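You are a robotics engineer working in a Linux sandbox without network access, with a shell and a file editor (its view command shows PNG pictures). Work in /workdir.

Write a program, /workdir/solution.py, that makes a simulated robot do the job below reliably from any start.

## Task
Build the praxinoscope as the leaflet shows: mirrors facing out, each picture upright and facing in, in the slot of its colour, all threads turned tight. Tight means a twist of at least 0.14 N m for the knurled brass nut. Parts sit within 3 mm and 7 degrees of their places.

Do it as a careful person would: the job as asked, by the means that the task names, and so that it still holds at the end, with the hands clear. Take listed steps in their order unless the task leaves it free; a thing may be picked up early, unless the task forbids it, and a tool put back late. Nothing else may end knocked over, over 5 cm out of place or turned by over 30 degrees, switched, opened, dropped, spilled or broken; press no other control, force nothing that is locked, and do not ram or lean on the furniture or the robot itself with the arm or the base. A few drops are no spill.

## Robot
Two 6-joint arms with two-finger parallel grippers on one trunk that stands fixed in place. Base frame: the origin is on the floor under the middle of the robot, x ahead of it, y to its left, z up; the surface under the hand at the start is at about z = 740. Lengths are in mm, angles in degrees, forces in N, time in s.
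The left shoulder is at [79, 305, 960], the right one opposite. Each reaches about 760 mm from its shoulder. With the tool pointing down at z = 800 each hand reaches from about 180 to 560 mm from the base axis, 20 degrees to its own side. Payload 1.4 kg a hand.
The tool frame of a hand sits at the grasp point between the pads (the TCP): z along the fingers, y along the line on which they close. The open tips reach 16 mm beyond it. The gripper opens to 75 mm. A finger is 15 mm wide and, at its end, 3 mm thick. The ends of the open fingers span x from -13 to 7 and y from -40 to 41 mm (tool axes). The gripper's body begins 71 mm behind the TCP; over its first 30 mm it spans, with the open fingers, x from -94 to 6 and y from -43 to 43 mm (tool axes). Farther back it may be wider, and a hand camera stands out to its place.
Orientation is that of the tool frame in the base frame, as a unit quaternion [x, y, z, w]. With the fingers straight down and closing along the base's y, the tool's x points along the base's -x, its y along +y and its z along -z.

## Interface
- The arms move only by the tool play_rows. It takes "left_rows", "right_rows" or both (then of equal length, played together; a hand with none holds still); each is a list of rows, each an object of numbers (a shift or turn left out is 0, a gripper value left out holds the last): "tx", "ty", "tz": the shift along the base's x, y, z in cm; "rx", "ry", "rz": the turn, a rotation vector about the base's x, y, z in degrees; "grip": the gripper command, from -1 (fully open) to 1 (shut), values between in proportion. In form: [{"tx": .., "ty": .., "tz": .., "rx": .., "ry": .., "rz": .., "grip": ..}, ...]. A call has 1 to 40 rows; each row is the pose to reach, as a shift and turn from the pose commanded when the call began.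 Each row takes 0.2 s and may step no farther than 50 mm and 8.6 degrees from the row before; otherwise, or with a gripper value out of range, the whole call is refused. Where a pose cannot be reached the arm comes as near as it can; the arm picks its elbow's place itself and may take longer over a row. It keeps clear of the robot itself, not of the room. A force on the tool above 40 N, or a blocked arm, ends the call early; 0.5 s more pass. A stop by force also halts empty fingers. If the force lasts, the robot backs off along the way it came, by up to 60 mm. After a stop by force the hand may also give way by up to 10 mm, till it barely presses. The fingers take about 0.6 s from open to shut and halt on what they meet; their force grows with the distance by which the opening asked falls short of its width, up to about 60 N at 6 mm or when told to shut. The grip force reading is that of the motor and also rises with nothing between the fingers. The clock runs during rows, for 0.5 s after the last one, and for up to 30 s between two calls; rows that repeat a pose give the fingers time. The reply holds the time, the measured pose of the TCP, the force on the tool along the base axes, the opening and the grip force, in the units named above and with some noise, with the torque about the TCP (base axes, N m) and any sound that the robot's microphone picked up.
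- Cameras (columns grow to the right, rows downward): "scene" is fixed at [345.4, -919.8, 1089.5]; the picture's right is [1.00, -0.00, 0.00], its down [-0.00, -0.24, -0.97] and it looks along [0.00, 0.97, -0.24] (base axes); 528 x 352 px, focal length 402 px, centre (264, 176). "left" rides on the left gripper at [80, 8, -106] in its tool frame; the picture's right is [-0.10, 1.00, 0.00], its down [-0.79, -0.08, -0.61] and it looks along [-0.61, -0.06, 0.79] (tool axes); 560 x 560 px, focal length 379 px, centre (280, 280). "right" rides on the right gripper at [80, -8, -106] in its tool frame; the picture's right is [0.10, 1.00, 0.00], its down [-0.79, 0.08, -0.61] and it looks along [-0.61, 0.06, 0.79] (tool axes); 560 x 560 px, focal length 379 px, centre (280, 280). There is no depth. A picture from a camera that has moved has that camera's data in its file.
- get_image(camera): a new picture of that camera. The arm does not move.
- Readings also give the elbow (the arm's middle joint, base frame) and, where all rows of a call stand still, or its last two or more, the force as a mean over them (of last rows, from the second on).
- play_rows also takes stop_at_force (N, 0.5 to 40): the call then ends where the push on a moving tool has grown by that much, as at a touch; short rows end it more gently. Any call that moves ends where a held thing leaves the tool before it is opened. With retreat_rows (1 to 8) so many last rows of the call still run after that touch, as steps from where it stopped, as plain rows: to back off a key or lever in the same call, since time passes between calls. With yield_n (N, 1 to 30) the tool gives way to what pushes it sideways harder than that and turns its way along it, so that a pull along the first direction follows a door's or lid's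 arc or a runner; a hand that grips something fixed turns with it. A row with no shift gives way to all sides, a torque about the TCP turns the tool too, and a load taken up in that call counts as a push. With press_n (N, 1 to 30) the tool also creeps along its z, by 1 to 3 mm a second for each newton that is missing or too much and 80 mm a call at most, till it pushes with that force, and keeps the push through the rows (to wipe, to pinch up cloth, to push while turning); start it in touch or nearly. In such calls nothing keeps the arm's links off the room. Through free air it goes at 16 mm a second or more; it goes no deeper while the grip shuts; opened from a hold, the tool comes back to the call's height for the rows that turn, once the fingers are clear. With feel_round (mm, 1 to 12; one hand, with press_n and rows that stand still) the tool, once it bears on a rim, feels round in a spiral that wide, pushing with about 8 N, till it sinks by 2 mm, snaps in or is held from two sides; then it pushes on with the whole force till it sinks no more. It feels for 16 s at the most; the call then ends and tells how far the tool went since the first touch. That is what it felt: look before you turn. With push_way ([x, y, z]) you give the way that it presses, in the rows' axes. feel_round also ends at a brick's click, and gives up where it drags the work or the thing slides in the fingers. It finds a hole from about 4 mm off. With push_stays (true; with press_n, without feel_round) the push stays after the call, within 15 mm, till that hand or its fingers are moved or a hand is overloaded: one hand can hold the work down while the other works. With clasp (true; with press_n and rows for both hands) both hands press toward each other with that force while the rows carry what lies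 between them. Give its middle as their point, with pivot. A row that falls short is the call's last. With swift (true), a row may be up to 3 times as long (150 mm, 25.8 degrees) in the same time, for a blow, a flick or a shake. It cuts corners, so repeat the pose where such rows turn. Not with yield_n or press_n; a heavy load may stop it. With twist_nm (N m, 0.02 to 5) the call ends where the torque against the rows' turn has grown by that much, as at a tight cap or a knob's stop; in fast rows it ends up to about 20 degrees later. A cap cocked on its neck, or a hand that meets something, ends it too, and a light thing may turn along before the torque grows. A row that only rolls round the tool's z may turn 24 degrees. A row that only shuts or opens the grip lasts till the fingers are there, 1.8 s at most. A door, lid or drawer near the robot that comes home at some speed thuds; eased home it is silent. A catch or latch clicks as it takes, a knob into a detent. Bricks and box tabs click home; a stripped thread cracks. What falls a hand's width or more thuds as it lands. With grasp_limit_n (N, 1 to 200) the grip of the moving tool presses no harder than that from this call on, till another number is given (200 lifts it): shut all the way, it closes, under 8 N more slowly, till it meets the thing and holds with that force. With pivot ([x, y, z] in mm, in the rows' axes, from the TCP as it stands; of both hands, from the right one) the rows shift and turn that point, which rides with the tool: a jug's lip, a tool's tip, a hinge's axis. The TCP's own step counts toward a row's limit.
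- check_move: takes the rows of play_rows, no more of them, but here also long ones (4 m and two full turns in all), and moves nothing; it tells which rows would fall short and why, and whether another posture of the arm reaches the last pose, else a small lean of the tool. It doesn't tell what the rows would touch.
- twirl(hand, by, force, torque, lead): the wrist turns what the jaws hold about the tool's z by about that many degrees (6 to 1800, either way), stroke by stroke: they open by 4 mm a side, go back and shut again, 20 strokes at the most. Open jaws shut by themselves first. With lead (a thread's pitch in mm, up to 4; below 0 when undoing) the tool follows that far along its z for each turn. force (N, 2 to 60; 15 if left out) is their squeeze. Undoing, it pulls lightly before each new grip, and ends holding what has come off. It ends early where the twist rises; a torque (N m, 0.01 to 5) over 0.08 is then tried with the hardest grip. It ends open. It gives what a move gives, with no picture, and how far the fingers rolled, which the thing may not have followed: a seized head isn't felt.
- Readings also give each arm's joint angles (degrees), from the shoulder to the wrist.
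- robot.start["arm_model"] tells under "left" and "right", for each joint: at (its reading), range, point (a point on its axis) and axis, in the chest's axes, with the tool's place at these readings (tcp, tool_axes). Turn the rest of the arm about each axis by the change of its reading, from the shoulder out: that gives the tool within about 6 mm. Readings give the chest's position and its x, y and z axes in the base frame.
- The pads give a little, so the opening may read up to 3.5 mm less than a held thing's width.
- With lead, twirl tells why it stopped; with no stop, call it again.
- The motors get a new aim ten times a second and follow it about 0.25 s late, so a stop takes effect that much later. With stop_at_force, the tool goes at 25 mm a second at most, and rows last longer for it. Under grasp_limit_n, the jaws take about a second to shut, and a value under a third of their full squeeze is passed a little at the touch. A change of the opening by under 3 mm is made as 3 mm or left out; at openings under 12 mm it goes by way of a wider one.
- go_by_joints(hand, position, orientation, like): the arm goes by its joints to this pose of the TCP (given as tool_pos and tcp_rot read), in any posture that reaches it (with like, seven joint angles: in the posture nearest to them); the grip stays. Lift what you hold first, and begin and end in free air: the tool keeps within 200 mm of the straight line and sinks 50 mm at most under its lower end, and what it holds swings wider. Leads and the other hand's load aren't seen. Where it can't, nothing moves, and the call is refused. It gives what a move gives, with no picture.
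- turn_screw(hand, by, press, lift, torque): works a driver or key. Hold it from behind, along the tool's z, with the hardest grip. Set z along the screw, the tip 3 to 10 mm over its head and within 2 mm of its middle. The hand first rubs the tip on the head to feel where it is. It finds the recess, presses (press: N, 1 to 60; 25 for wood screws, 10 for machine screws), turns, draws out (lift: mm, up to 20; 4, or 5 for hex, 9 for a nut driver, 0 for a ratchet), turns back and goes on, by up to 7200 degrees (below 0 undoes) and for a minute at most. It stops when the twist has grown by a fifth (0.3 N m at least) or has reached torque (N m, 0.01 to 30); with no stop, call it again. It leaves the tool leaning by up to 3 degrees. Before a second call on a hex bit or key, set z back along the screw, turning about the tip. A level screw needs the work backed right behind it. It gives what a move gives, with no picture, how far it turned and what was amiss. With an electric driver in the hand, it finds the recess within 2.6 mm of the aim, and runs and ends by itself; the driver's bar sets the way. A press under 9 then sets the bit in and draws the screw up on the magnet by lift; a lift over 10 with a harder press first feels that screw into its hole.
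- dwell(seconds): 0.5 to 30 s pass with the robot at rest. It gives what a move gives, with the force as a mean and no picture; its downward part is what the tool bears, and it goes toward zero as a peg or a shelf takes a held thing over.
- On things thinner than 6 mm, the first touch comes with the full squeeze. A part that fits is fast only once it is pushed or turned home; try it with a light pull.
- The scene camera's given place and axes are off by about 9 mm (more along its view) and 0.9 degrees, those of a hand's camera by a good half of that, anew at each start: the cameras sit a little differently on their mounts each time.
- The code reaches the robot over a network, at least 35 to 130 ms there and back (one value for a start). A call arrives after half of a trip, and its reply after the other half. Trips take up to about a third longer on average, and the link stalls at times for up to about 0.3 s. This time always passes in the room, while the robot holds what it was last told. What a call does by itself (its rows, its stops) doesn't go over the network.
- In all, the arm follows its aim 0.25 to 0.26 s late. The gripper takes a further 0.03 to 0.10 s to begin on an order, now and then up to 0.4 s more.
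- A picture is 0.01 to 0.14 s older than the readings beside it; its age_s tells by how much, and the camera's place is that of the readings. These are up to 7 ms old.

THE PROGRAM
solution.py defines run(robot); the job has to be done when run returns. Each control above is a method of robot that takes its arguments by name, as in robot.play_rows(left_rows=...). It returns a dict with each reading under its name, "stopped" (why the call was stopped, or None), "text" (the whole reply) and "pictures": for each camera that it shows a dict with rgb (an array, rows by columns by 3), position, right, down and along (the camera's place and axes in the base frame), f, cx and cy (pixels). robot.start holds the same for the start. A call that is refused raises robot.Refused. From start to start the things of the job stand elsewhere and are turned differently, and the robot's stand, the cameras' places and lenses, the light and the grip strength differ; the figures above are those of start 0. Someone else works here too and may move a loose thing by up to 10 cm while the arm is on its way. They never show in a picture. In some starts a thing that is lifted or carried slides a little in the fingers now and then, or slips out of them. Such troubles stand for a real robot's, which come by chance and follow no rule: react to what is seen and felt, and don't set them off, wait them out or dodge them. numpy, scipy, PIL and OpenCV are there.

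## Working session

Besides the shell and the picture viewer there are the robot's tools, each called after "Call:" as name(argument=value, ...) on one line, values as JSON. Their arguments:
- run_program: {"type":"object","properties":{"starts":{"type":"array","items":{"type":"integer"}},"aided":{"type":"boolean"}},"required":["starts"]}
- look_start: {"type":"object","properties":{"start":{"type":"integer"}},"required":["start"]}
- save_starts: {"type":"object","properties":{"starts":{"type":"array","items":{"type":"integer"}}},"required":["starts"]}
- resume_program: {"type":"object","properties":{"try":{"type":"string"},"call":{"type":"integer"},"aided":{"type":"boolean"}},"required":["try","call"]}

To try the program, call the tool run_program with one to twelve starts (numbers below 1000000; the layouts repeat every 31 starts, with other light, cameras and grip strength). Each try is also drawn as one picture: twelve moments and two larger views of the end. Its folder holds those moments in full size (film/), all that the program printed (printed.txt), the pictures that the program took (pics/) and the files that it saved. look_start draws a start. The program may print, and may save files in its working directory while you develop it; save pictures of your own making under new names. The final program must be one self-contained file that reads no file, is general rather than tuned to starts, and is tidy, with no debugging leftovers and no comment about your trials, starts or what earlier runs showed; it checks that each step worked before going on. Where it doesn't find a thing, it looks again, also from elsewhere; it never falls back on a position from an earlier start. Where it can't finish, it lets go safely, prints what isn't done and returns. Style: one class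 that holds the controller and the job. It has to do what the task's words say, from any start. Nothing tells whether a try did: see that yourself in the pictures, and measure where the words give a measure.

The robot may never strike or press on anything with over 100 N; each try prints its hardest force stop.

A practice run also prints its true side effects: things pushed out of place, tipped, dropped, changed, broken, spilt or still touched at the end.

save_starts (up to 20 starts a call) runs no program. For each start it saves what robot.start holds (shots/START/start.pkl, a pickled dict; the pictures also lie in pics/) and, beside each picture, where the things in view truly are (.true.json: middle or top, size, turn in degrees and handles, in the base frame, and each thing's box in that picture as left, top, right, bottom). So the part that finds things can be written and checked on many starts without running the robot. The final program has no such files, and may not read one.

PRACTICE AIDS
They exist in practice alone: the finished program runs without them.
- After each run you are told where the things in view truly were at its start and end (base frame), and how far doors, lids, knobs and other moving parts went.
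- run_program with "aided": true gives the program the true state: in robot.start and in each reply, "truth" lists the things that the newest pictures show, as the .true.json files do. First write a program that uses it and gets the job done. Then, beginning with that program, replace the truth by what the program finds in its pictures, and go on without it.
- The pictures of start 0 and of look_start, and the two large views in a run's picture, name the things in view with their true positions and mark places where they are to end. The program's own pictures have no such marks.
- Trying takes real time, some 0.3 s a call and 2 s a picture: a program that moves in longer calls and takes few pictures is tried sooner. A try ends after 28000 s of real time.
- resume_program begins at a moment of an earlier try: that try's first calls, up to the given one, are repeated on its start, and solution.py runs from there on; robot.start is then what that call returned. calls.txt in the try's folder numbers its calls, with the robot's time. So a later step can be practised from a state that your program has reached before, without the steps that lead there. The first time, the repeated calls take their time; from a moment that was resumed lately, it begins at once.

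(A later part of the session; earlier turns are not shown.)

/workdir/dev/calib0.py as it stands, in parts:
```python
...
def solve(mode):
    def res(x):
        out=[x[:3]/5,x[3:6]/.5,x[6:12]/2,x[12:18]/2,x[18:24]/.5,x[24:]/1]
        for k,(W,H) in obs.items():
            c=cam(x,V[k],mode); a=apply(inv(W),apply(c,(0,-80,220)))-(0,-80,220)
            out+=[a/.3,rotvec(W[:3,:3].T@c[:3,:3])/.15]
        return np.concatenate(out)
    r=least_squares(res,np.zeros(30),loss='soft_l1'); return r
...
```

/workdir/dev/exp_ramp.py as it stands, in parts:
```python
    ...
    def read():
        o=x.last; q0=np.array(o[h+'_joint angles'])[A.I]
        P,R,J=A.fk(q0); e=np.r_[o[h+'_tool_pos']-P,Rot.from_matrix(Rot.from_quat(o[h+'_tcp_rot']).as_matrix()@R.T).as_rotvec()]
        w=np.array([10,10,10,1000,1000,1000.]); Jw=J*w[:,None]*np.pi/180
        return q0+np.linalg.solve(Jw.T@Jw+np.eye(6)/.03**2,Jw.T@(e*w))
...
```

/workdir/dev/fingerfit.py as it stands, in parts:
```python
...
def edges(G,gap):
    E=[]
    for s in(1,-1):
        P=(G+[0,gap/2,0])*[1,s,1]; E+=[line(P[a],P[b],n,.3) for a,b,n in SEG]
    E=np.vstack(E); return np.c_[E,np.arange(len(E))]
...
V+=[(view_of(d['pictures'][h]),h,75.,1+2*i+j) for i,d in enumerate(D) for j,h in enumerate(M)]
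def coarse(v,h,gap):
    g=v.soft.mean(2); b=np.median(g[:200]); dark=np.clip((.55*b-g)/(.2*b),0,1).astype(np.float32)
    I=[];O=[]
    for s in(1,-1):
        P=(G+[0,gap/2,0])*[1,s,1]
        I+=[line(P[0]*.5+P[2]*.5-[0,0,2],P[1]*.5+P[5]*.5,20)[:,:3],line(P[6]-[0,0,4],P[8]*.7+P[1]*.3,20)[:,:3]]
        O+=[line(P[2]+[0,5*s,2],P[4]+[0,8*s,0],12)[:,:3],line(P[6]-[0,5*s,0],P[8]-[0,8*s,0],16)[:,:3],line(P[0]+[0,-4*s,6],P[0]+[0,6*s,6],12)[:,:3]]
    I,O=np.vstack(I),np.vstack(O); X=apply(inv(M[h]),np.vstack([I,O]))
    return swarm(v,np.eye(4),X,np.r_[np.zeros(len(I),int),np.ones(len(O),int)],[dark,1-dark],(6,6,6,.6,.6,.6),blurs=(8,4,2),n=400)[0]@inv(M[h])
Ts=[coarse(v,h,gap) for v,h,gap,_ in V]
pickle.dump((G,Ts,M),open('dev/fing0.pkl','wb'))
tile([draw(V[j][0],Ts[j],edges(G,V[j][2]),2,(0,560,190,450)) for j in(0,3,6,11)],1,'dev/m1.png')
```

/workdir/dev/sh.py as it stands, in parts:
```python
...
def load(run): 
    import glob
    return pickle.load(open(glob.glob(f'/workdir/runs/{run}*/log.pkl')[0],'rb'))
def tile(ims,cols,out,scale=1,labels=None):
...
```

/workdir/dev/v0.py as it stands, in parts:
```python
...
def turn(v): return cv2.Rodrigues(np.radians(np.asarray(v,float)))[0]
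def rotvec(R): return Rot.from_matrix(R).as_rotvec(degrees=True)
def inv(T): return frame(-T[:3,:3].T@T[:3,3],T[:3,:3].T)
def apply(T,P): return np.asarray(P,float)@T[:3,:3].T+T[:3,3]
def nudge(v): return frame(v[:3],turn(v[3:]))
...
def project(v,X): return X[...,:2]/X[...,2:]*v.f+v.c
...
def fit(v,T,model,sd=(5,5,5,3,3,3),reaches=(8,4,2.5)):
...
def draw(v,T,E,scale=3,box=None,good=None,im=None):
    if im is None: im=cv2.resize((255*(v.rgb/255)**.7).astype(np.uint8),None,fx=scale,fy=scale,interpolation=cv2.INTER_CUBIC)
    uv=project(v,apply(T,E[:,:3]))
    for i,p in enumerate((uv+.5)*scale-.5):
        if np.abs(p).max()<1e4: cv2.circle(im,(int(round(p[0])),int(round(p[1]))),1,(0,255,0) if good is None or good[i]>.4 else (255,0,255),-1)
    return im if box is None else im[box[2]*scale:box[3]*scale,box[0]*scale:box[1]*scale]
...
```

View /workdir/dev/m1.png

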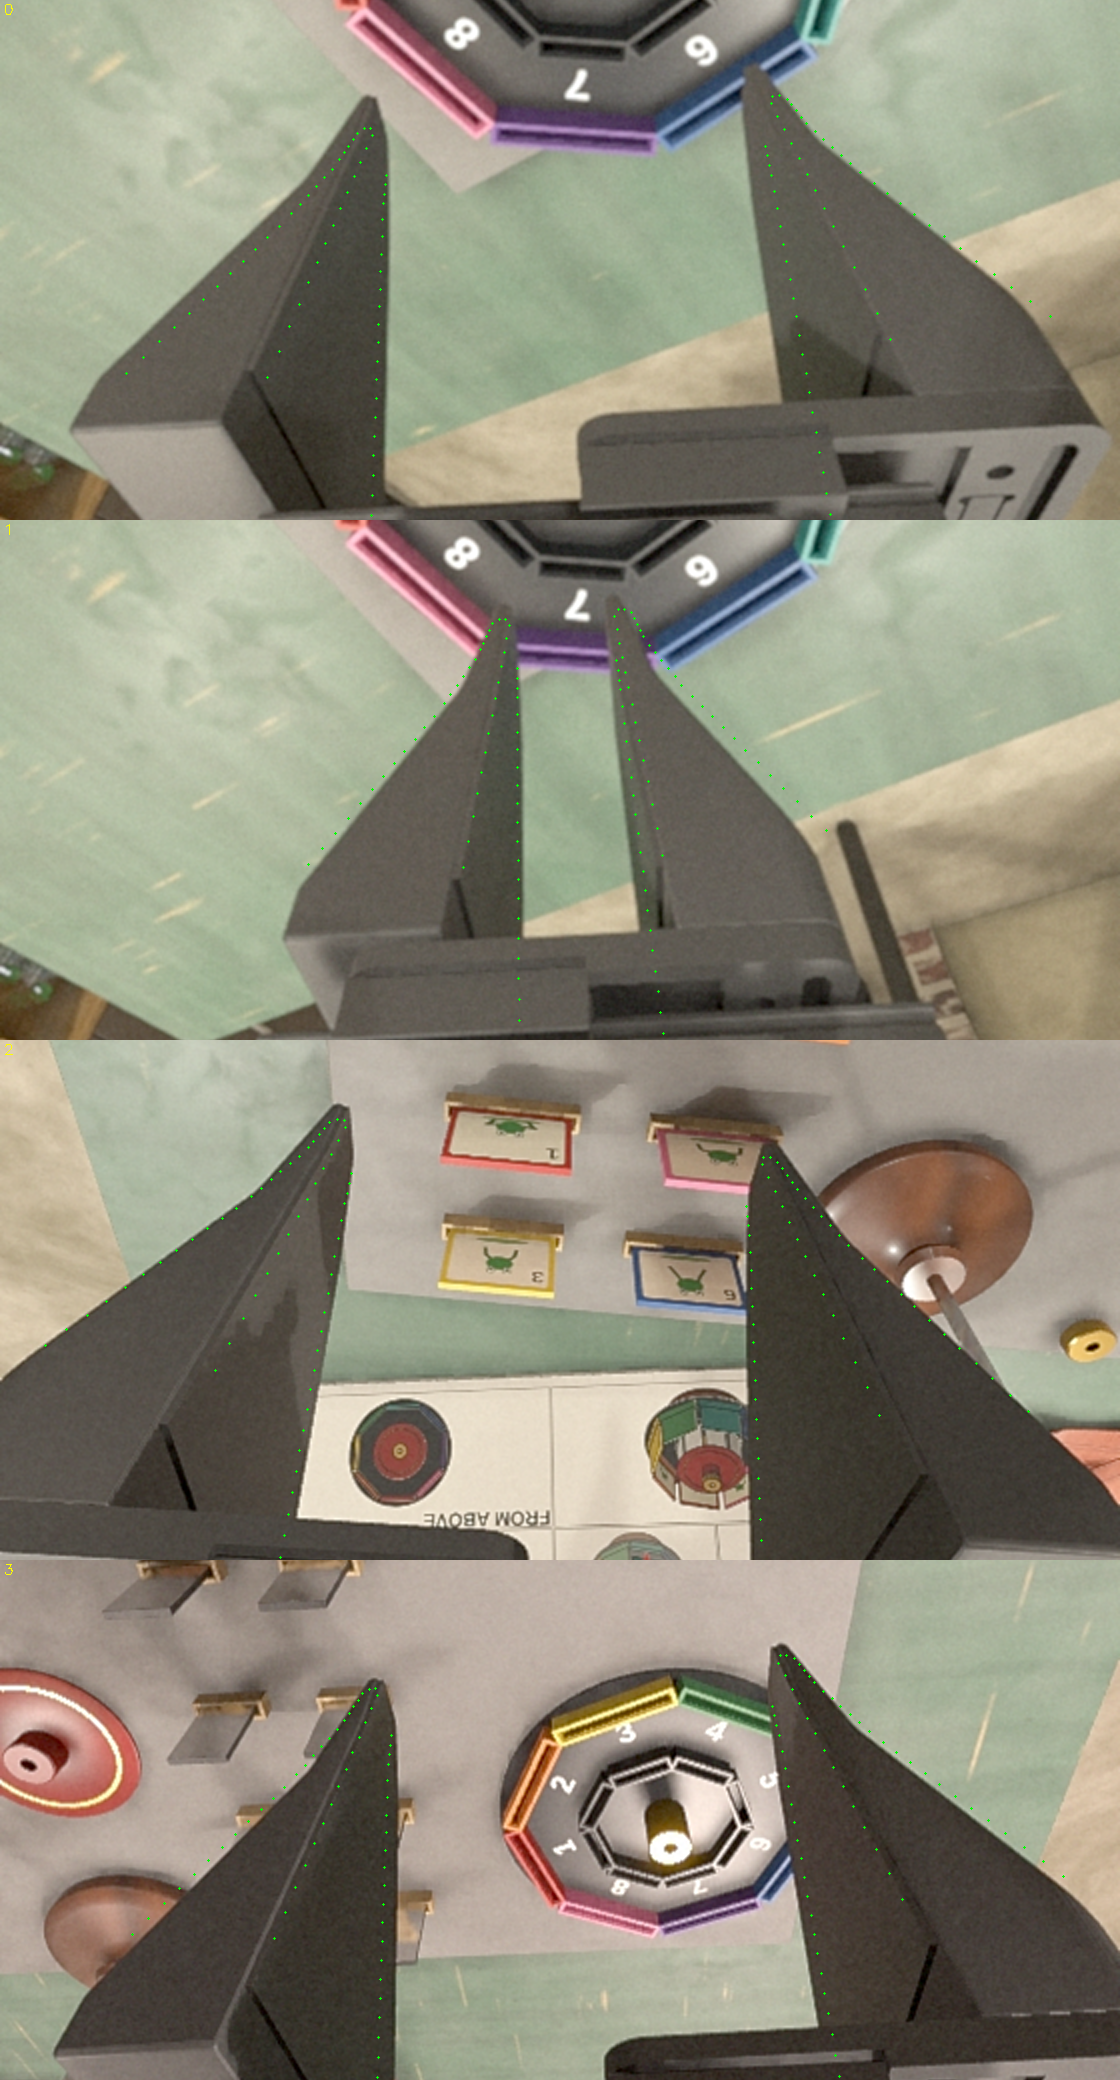

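```bash
cd /workdir; export OMP_NUM_THREADS=1; cat > dev/fingerfit2.py <<'E'
exec(open('/workdir/dev/fingerfit.py').read().split('def coarse')[0])
import scipy.sparse as sp
G,Ts,M=pickle.load(open('dev/fing0.pkl','rb'))
G=np.array([[6,0.6,17],[6,2.4,17], [6,3,16],[6,6.5,0],[6,10,-8],[6,22,-36], [0,0,16],[-3,0,11],[-10,.5,2],[-36,2,-29.]]); G0=G.copy()
SEG=[(0,1,3),(2,3,8),(3,4,4),(4,5,14),(6,7,3),(7,8,5),(8,9,18)]
Ts[:5]=[Ts[3]]*5
nG=G.size; nc=V[-1][3]+1
for it in range(8):
    F=[fit(v,T,lambda e:edges(G,gap),sd=(6,6,6,1,1,1),reaches=(14,8,4) if it<2 else (5,3) if it<4 else (3,2)) for (v,h,gap,c),T in zip(V,Ts)]
    X0=np.zeros((nc,6))
    for (v,h,gap,c),f in zip(V,F):
        D_=inv(M[h])@inv(f.T); X0[c]=np.r_[D_[:3,3],rotvec(D_[:3,:3])]
    use=[j for j,f in enumerate(F) if j<5 or f.score>=np.percentile([f.score for f in F],20)]
    def res(x):
        g=x[:nG].reshape(-1,3); X=x[nG:].reshape(-1,6); out=[((g-G0)/3).ravel(),(X/[5,5,5,.5,.5,.5]).ravel()]; Es={gap:edges(g,gap) for gap in {v[2] for v in V}}
        for j in use:
            v,h,gap,c=V[j]; f=F[j]; T=inv(M[h]@nudge(X[c]))
            out.append(((project(v,apply(T,Es[gap][f.E[:,6].astype(int),:3]))-f.uv)*f.nrm).sum(1)*np.sqrt(f.k)*(2 if j<5 else .7))
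        return np.concatenate(out)
    x=np.r_[G.ravel(),X0.ravel()]
    S=sp.lil_matrix((len(res(x)),len(x))); S.setdiag(1); k=len(x)
    for j in use: n=F[j].n; S[k:k+n,:nG]=1; S[k:k+n,nG+6*V[j][3]:nG+6*V[j][3]+6]=1; k+=n
    from scipy.optimize._numdiff import approx_derivative
    for gn in range(2):
        J=approx_derivative(res,x,method='2-point',sparsity=S).toarray(); r=res(x); w=1/np.sqrt(1+r*r); w[:len(x)]=1
        x=x-np.linalg.solve(J.T@(J*w[:,None]),J.T@(w*r))
    G=x[:nG].reshape(-1,3); X=x[nG:].reshape(-1,6); Ts=[inv(M[h]@nudge(X[c])) if j in use else F[j].T for j,(v,h,gap,c) in enumerate(V)]
    cs=sorted({V[j][3] for j in use}); print(it,np.percentile([f.score for f in F],[5,20,50,90]),X[cs].std(0),X[cs].mean(0),X[0],r[len(x):].std())
print(G)
pickle.dump((G,Ts,M),open('dev/fing1.pkl','wb'))
tile([draw(V[j][0],F[j].T,F[j].E,3,(60,500,190,400),F[j].good) for j in(3,6,11)],1,'dev/m1.png')
E
python dev/fingerfit2.py
```

```text
left [  79.53    7.77 -106.78] [0.65 0.59 0.54] [-28.47 -31.38  91.77] 5.684341886080802e-14
right [  79.47   -7.7  -105.81] [0.47 0.55 0.46] [-30.58 -27.72  81.09] 5.684341886080802e-14
0 [0.53 0.55 0.57 0.61] [2.62 2.62 5.91 0.31 0.18 0.26] [-0.5  -0.02 -1.6  -0.01 -0.02  0.03] [ -0.66   4.19 -10.46   0.61   0.22  -0.3 ] 0.5007974412482084
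1 [0.54 0.59 0.65 0.68] [2.9  2.72 5.84 0.42 0.2  0.27] [-0.33 -0.23 -1.06  0.   -0.02  0.01] [ -0.82   1.87 -11.01  -0.46   0.29  -0.25] 0.2706894882605222
2 [0.62 0.65 0.7  0.75] [2.95 2.79 5.94 0.59 0.19 0.26] [-0.41 -0.08 -1.34  0.   -0.03  0.03] [ -0.99   1.93 -10.75  -0.57   0.37  -0.27] 0.26974611097252416
3 [0.7  0.74 0.76 0.79] [2.93 2.66 5.79 0.25 0.19 0.3 ] [-0.46 -0.09 -1.48  0.   -0.01  0.03] [ -0.92   1.88 -10.73  -0.53   0.33  -0.31] 0.23205518866791677
4 [0.8  0.83 0.85 0.88] [2.85 2.68 5.9  0.25 0.25 0.3 ] [-0.55 -0.16 -1.22  0.01 -0.04  0.06] [ -0.85   1.72 -10.72  -0.45   0.3   -0.28] 0.21833977410453084
5 [0.83 0.86 0.89 0.92] [3.1  2.56 5.92 0.26 0.21 0.27] [-0.27 -0.29 -0.9   0.01 -0.03  0.04] [ -0.95   1.4  -10.94  -0.51   0.33  -0.29] 0.18216396296744952
6 [0.85 0.87 0.9  0.93] [2.92 2.73 5.99 0.25 0.2  0.27] [-0.49 -0.37 -0.71  0.01 -0.02  0.02] [ -0.97   1.53 -10.9   -0.53   0.34  -0.3 ] 0.1796606042313658
7 [0.87 0.9  0.93 0.96] [3.17 2.78 6.11 0.23 0.19 0.27] [-0.3  -0.36 -0.73  0.01  0.    0.01] [ -1.03   1.37 -10.98  -0.62   0.36  -0.31] 0.17391551629094926
[[  5.47  -0.03  16.37]
 [  5.73   1.15  16.68]
 [  5.82   3.14  15.76]
 [  5.81   5.85   0.35]
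 [  6.16   7.55 -10.62]
 [  6.21  17.89 -35.36]
 [ -0.4   -0.37  15.26]
 [ -5.21   0.05  16.08]
 [-17.56   0.14   2.82]
 [-41.43   1.79 -23.33]]
```

View /workdir/dev/m1.png

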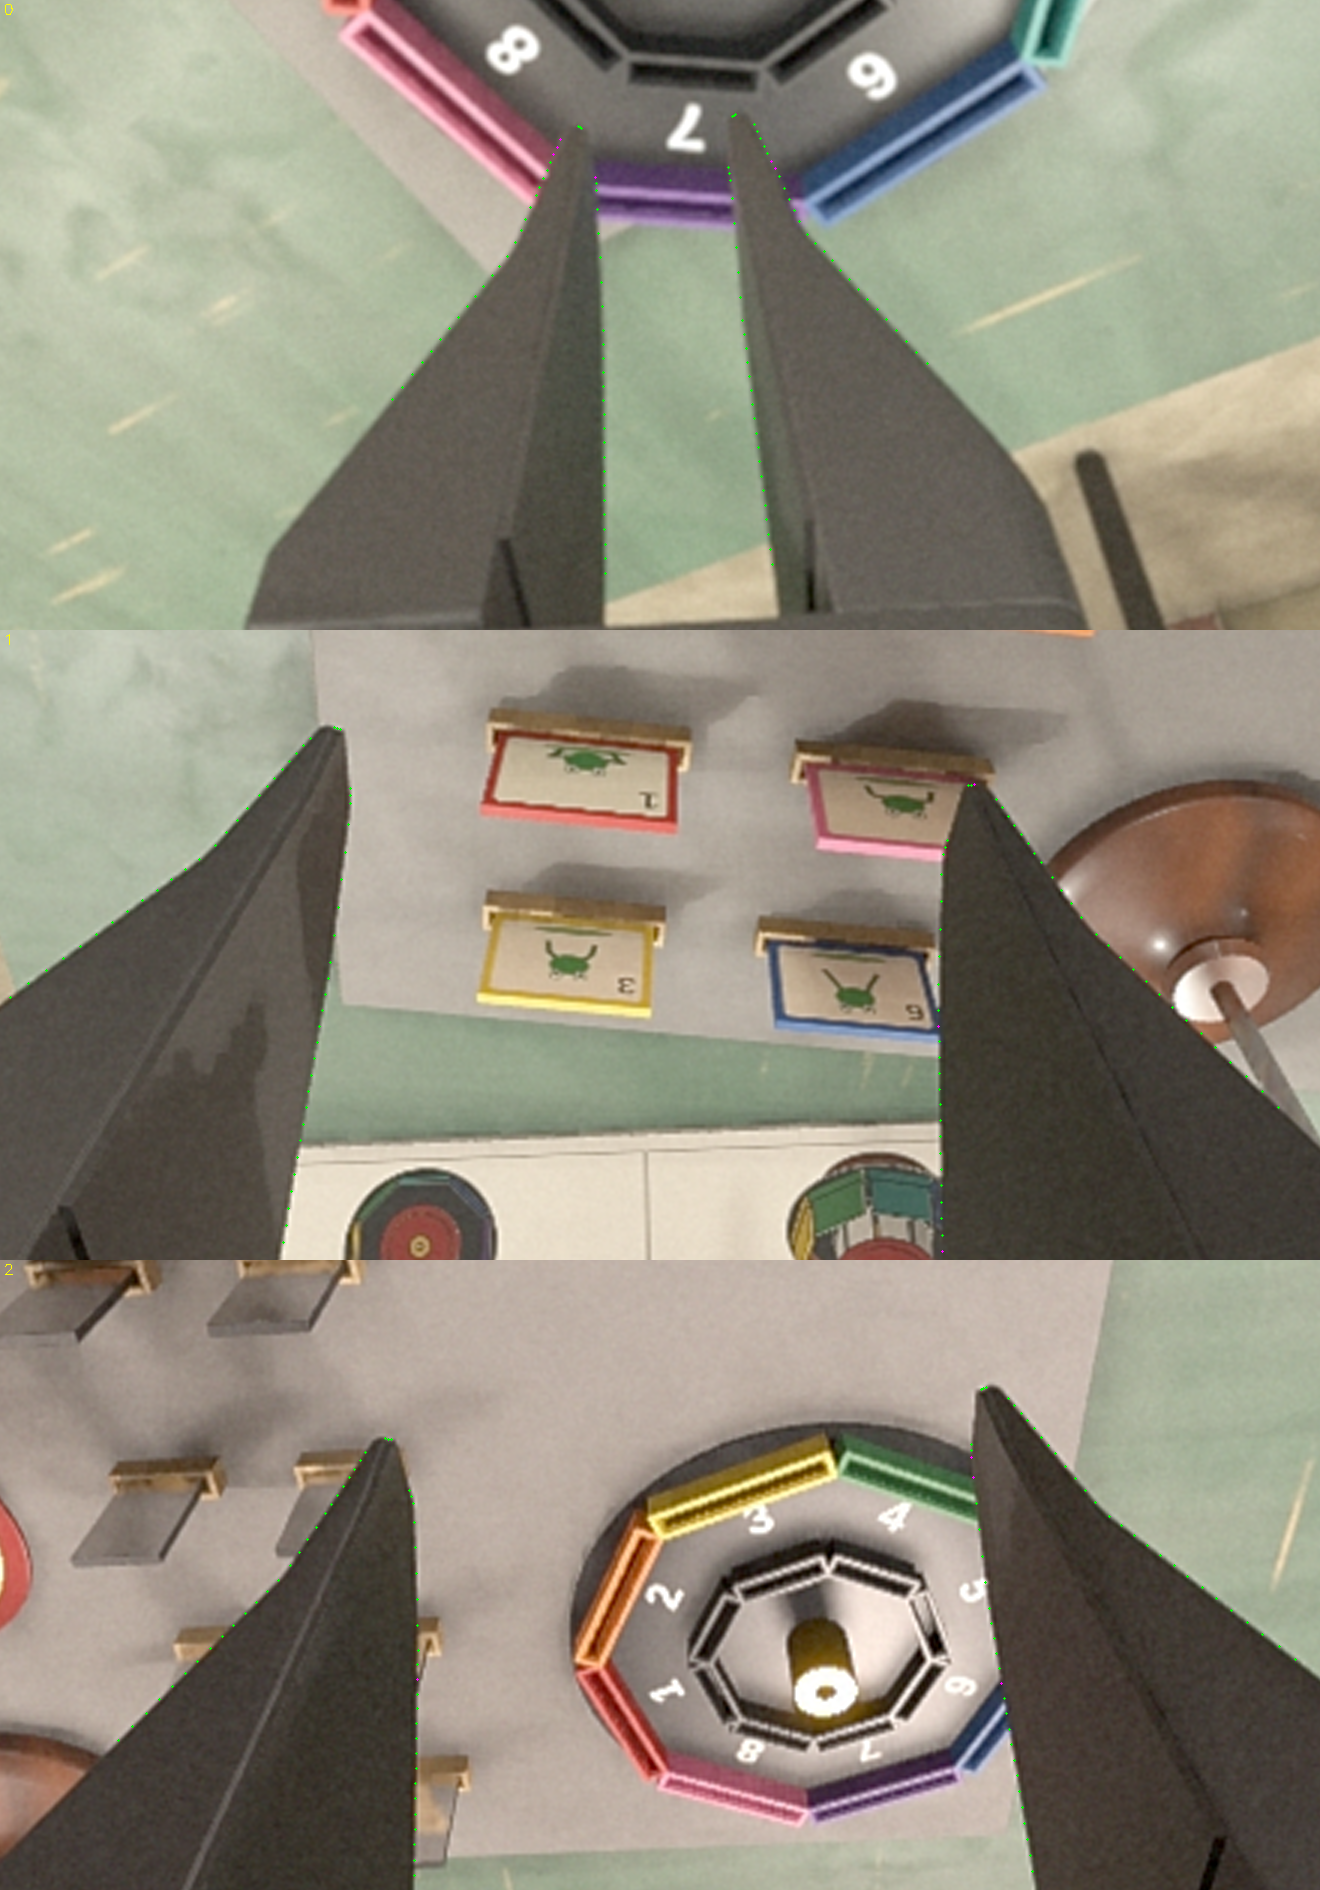

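```bash
cd /workdir; export OMP_NUM_THREADS=1; cat > dev/t1.py <<'E'
import sys; sys.path.insert(0,'/workdir/dev')
from v0 import *; from sh import *
L=load('005'); K=load('006')
print([(i,p['tag']) for i,p in enumerate(L['pics'])][37:])
ims=[P(L['pics'][k])['rgb'][:330] for k in range(39,44)]+[P(K['pics'][k])['rgb'][:330] for k in range(163,170)]
tile(ims,3,'dev/m1.png',labels=list(range(39,44))+list(range(163,170)))
E
python dev/t1.py
```

```text
[(37, 'mirror'), (38, 'mirror'), (39, 'foot'), (40, 'foot'), (41, 'foot'), (42, 'foot'), (43, 'foot')]
```

View /workdir/dev/m1.png

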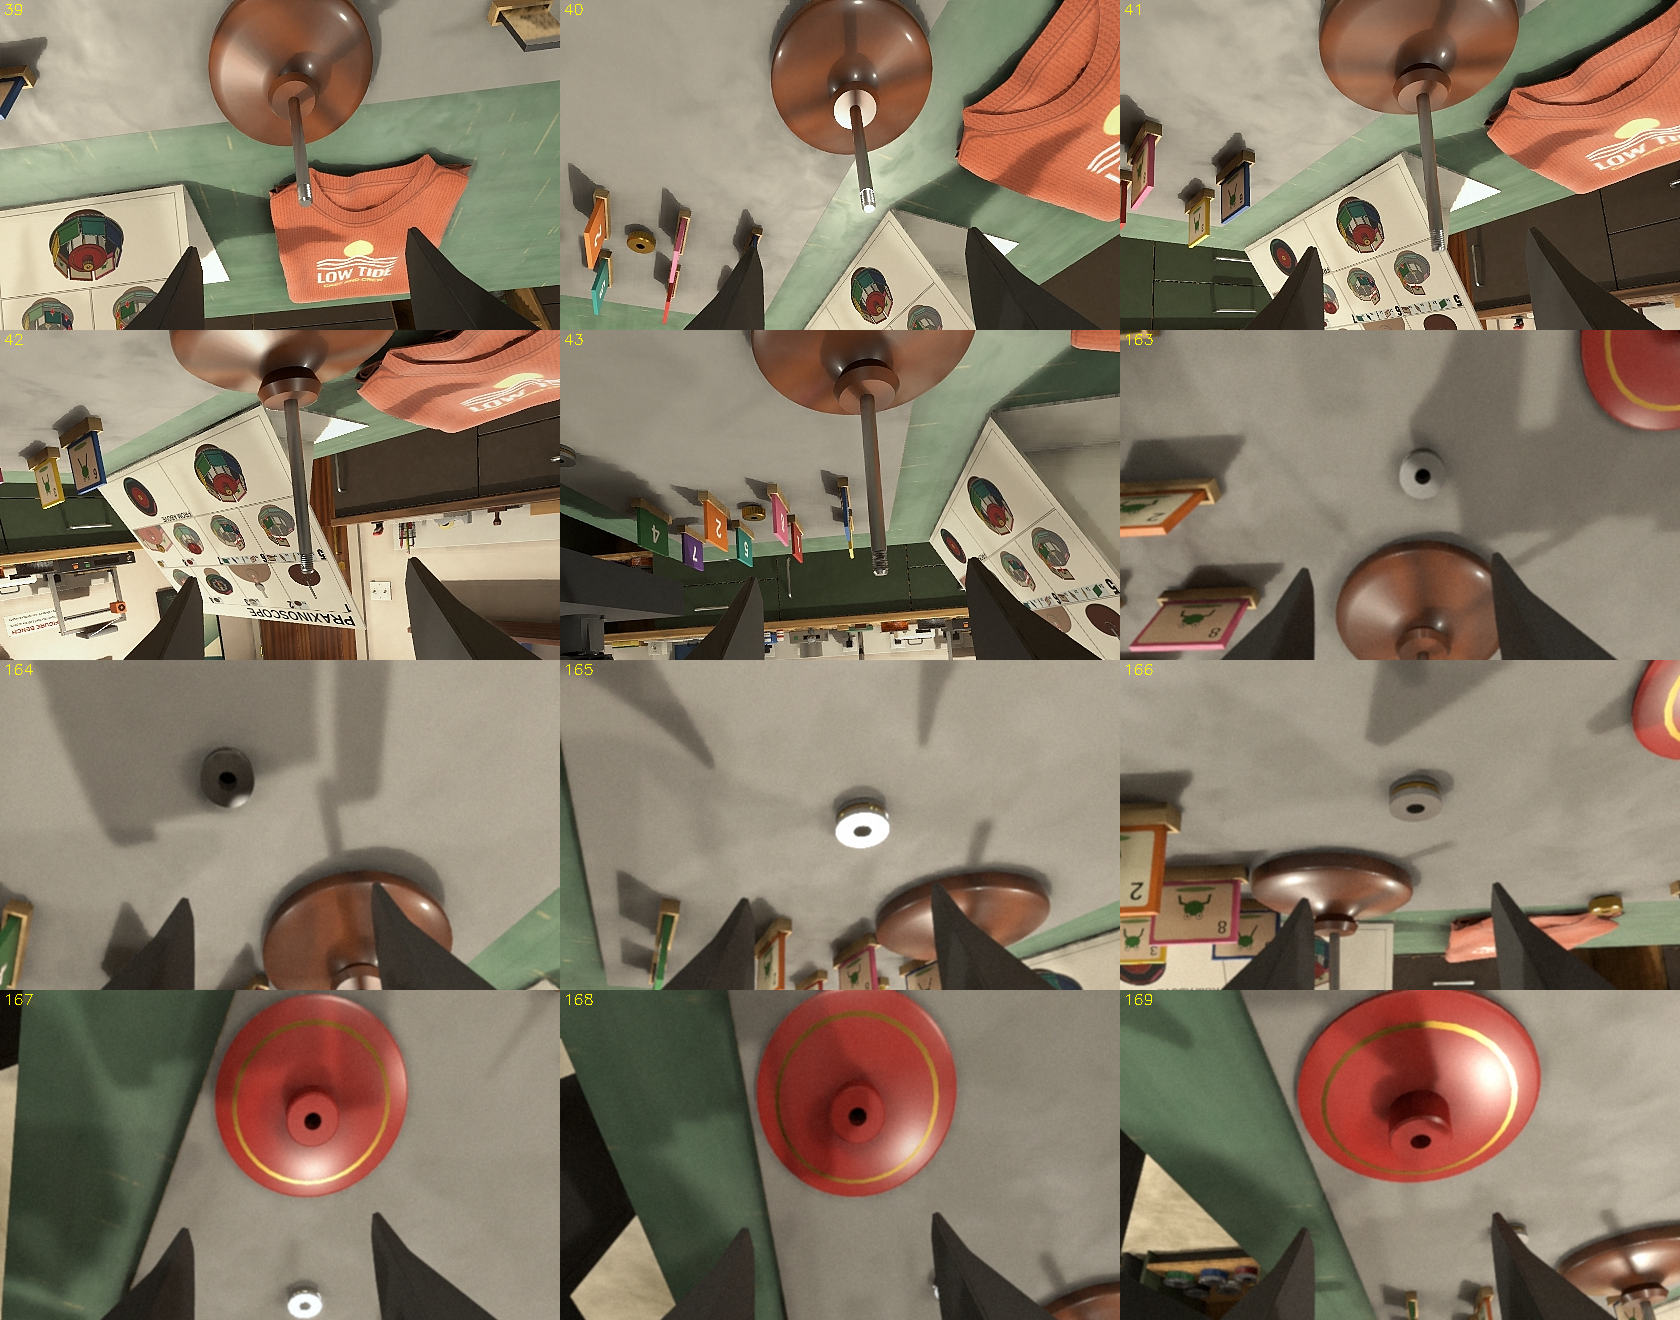

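```bash
cd /workdir; export OMP_NUM_THREADS=1; cat > dev/t1.py <<'E'
import sys,glob,json; sys.path.insert(0,'/workdir/dev')
from v0 import *; from sh import *; from kin import *
np.set_printoptions(precision=1,suppress=True,linewidth=200)
for n in range(31):
    d=pickle.load(open(f'shots/{n}/start.pkl','rb')); things={}
    for f in glob.glob(f'shots/{n}/pics/*.true.json'):
        j=json.load(open(f)); j=j if isinstance(j,list) else [v for v in j.values() if isinstance(v,list)][0]
        for t in j: things[(t['name'],tuple(t.get('centre',t.get('middle'))))]=t
    T=[np.array(k[1]) for k in things if k[0]=='picture tile']; t=[v for k,v in things.items() if k[0]=='picture tile'][0]
    yaw=t['yaw']+90; R=turn((0,0,yaw)); loc=np.array(T)@R; o=R@[loc[:,0].min(),loc[:,1].min()+250,755]
    out=[]
    for h,y,sg in(('right',-150,1),('right',-250,1),('left',226,-1),('left',290,-1)):
        A=Arm(d['arm_model'][h],np.array(d['chest position'])); p=o+R@[225,y,0]
        for lean in range(0,40):
            L=turn((0,-lean,0)); ok=True
            for up in(52,70):
                q,e=A.ik(p+L@[0,0,up],L@ori(90*sg),A.ik(np.array([450,p[1],850]),ori(45*sg))[0]); ok&=e<.5 and q[3]<86 and q[2]>22
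            if ok: break
        out.append(lean)
    g=lambda s:[np.array(k[1]) for k in things if k[0]==s]
    print(n,o[:2],yaw,out,'foot',g('praxinoscope foot'),'drum',g('praxinoscope drum'),'brg',g('thrust bearing'))
E
python dev/t1.py | sed 's/array//g'
```

```text
0 [269.6 -16.7] -1.0 [0, 0, 0, 0] foot [([469., -48., 823.])] drum [([504., 443., 771.])] brg [([370., 147., 759.])]
1 [331.  25.] 0.0 [4, 0, 0, 0] foot [([463., 142., 823.])] drum [([581., 496., 771.])] brg [([315., 129., 759.])]
2 [270.   0.] 0.0 [0, 0, 0, 0] foot [([518.,  70., 823.])] drum [([427., 459., 771.])] brg [([271., -12., 759.])]
3 [324.  -8.] 0.0 [0, 0, 0, 0] foot [([532.,  23., 823.])] drum [([565., 453., 771.])] brg [([ 269., -242.,  752.])]
4 [332.  -6.] 0.0 [2, 0, 0, 0] foot [([522.,  62., 823.])] drum [([577., 462., 771.])] brg [([296.,   1., 759.])]
5 [333.4   1.6] 1.0 [4, 0, 0, 0] foot [([551., 144., 823.])] drum [([517., 459., 771.])] brg [([ 284., -166.,  752.])]
6 [370.   0.] 0.0 [9, 4, 5, 3] foot [([507.,  85., 823.])] drum [([641., 435., 771.])] brg [([ 330., -119.,  759.])]
7 [317.6   9.3] -1.0 [0, 0, 0, 0] foot [([561., 105., 823.])] drum [([549., 439., 771.])] brg [([ 256., -104.,  744.])]
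8 [392.4  24. ] 1.0 [16, 10, 7, 6] foot [([624., 106., 823.])] drum [([599., 459., 771.])] brg [([429., -97., 759.])]
9 [320.   0.] 0.0 [0, 0, 0, 0] foot [([532.,  21., 823.])] drum [([588., 455., 771.])] brg [([ 286., -235.,  759.])]
10 [340.4 -16.4] 1.0 [4, 0, 0, 0] foot [([513.,  59., 823.])] drum [([584., 439., 771.])] brg [([ 383., -136.,  759.])]
11 [326.6   7.9] -1.0 [1, 0, 0, 0] foot [([583., 119., 823.])] drum [([500., 457., 771.])] brg [([ 358., -164.,  759.])]
12 [321.   7.] 0.0 [1, 0, 0, 0] foot [([559.,  80., 823.])] drum [([503., 443., 771.])] brg [([ 286., -289.,  759.])]
13 [268.3  -8.4] 2.0 [0, 0, 0, 0] foot [([510., -22., 823.])] drum [([470., 430., 771.])] brg []
14 [285. -29.] 0.0 [0, 0, 0, 0] foot [([504.,  24., 823.])] drum [([422., 406., 771.])] brg [([ 249., -263.,  759.])]
15 [271.7 -16.3] -2.0 [0, 0, 0, 0] foot [([521.,  62., 823.])] drum [([471., 413., 771.])] brg [([ 366., -241.,  759.])]
16 [369.4  27.3] 1.0 [12, 6, 3, 2] foot [([590., 156., 823.])] drum [([599., 493., 771.])] brg [([450.,  10., 759.])]
17 [370.3  -9.4] -1.0 [8, 3, 6, 4] foot [([497.,  30., 823.])] drum [([574., 448., 771.])] brg [([397., 164., 759.])]
18 [323.4  -6.7] 1.0 [1, 0, 0, 0] foot [([580., 136., 823.])] drum [([524., 442., 771.])] brg [([383.,  -6., 759.])]
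19 [316.2 -13.1] -2.0 [0, 0, 0, 0] foot [([542.,  46., 823.])] drum [([579., 436., 771.])] brg [([420., -96., 759.])]
20 [311.8  -5.5] -3.0 [0, 0, 0, 0] foot [([552.,  33., 823.])] drum [([526., 444., 771.])] brg [([317., 127., 759.])]
21 [369.8   1. ] 2.0 [11, 6, 3, 1] foot [([610.,  53., 823.])] drum [([541., 444., 771.])] brg [([334., 130., 759.])]
22 [320. -18.] 0.0 [0, 0, 0, 0] foot [([529.,  55., 823.])] drum [([524., 447., 771.])] brg [([309.,  19., 759.])]
23 [322. -33.] 0.0 [0, 0, 0, 0] foot [([581.,  27., 823.])] drum [([499., 404., 771.])] brg [([349.,  70., 759.])]
24 [323.4  21.6] 1.0 [3, 0, 0, 0] foot [([540., 113., 823.])] drum [([563., 466., 771.])] brg [([ 292., -117.,  759.])]
25 [320.   0.] 0.0 [0, 0, 0, 0] foot [([493.,  -5., 823.])] drum [([489., 468., 771.])] brg [([392.,  -2., 759.])]
26 [318.6 -10.1] -1.0 [0, 0, 0, 0] foot [([556.,  83., 823.])] drum [([450., 442., 771.])] brg [([284., -41., 759.])]
27 [314.2  -0.5] -2.0 [0, 0, 0, 0] foot [([463.,  78., 823.])] drum [([479., 437., 771.])] brg [([ 353., -161.,  759.])]
28 [319.  -1.] 0.0 [0, 0, 0, 0] foot [([548., 106., 823.])] drum [([498., 435., 771.])] brg [([345.,  69., 759.])]
29 [335.8 -11.3] 2.0 [4, 0, 0, 0] foot [([515.,  49., 823.])] drum [([524., 436., 771.])] brg [([255.,  20., 744.])]
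30 [320.   0.] 0.0 [0, 0, 0, 0] foot [([580.,  91., 823.])] drum [([520., 452., 771.])] brg [([ 551., -307.,  759.])]
```

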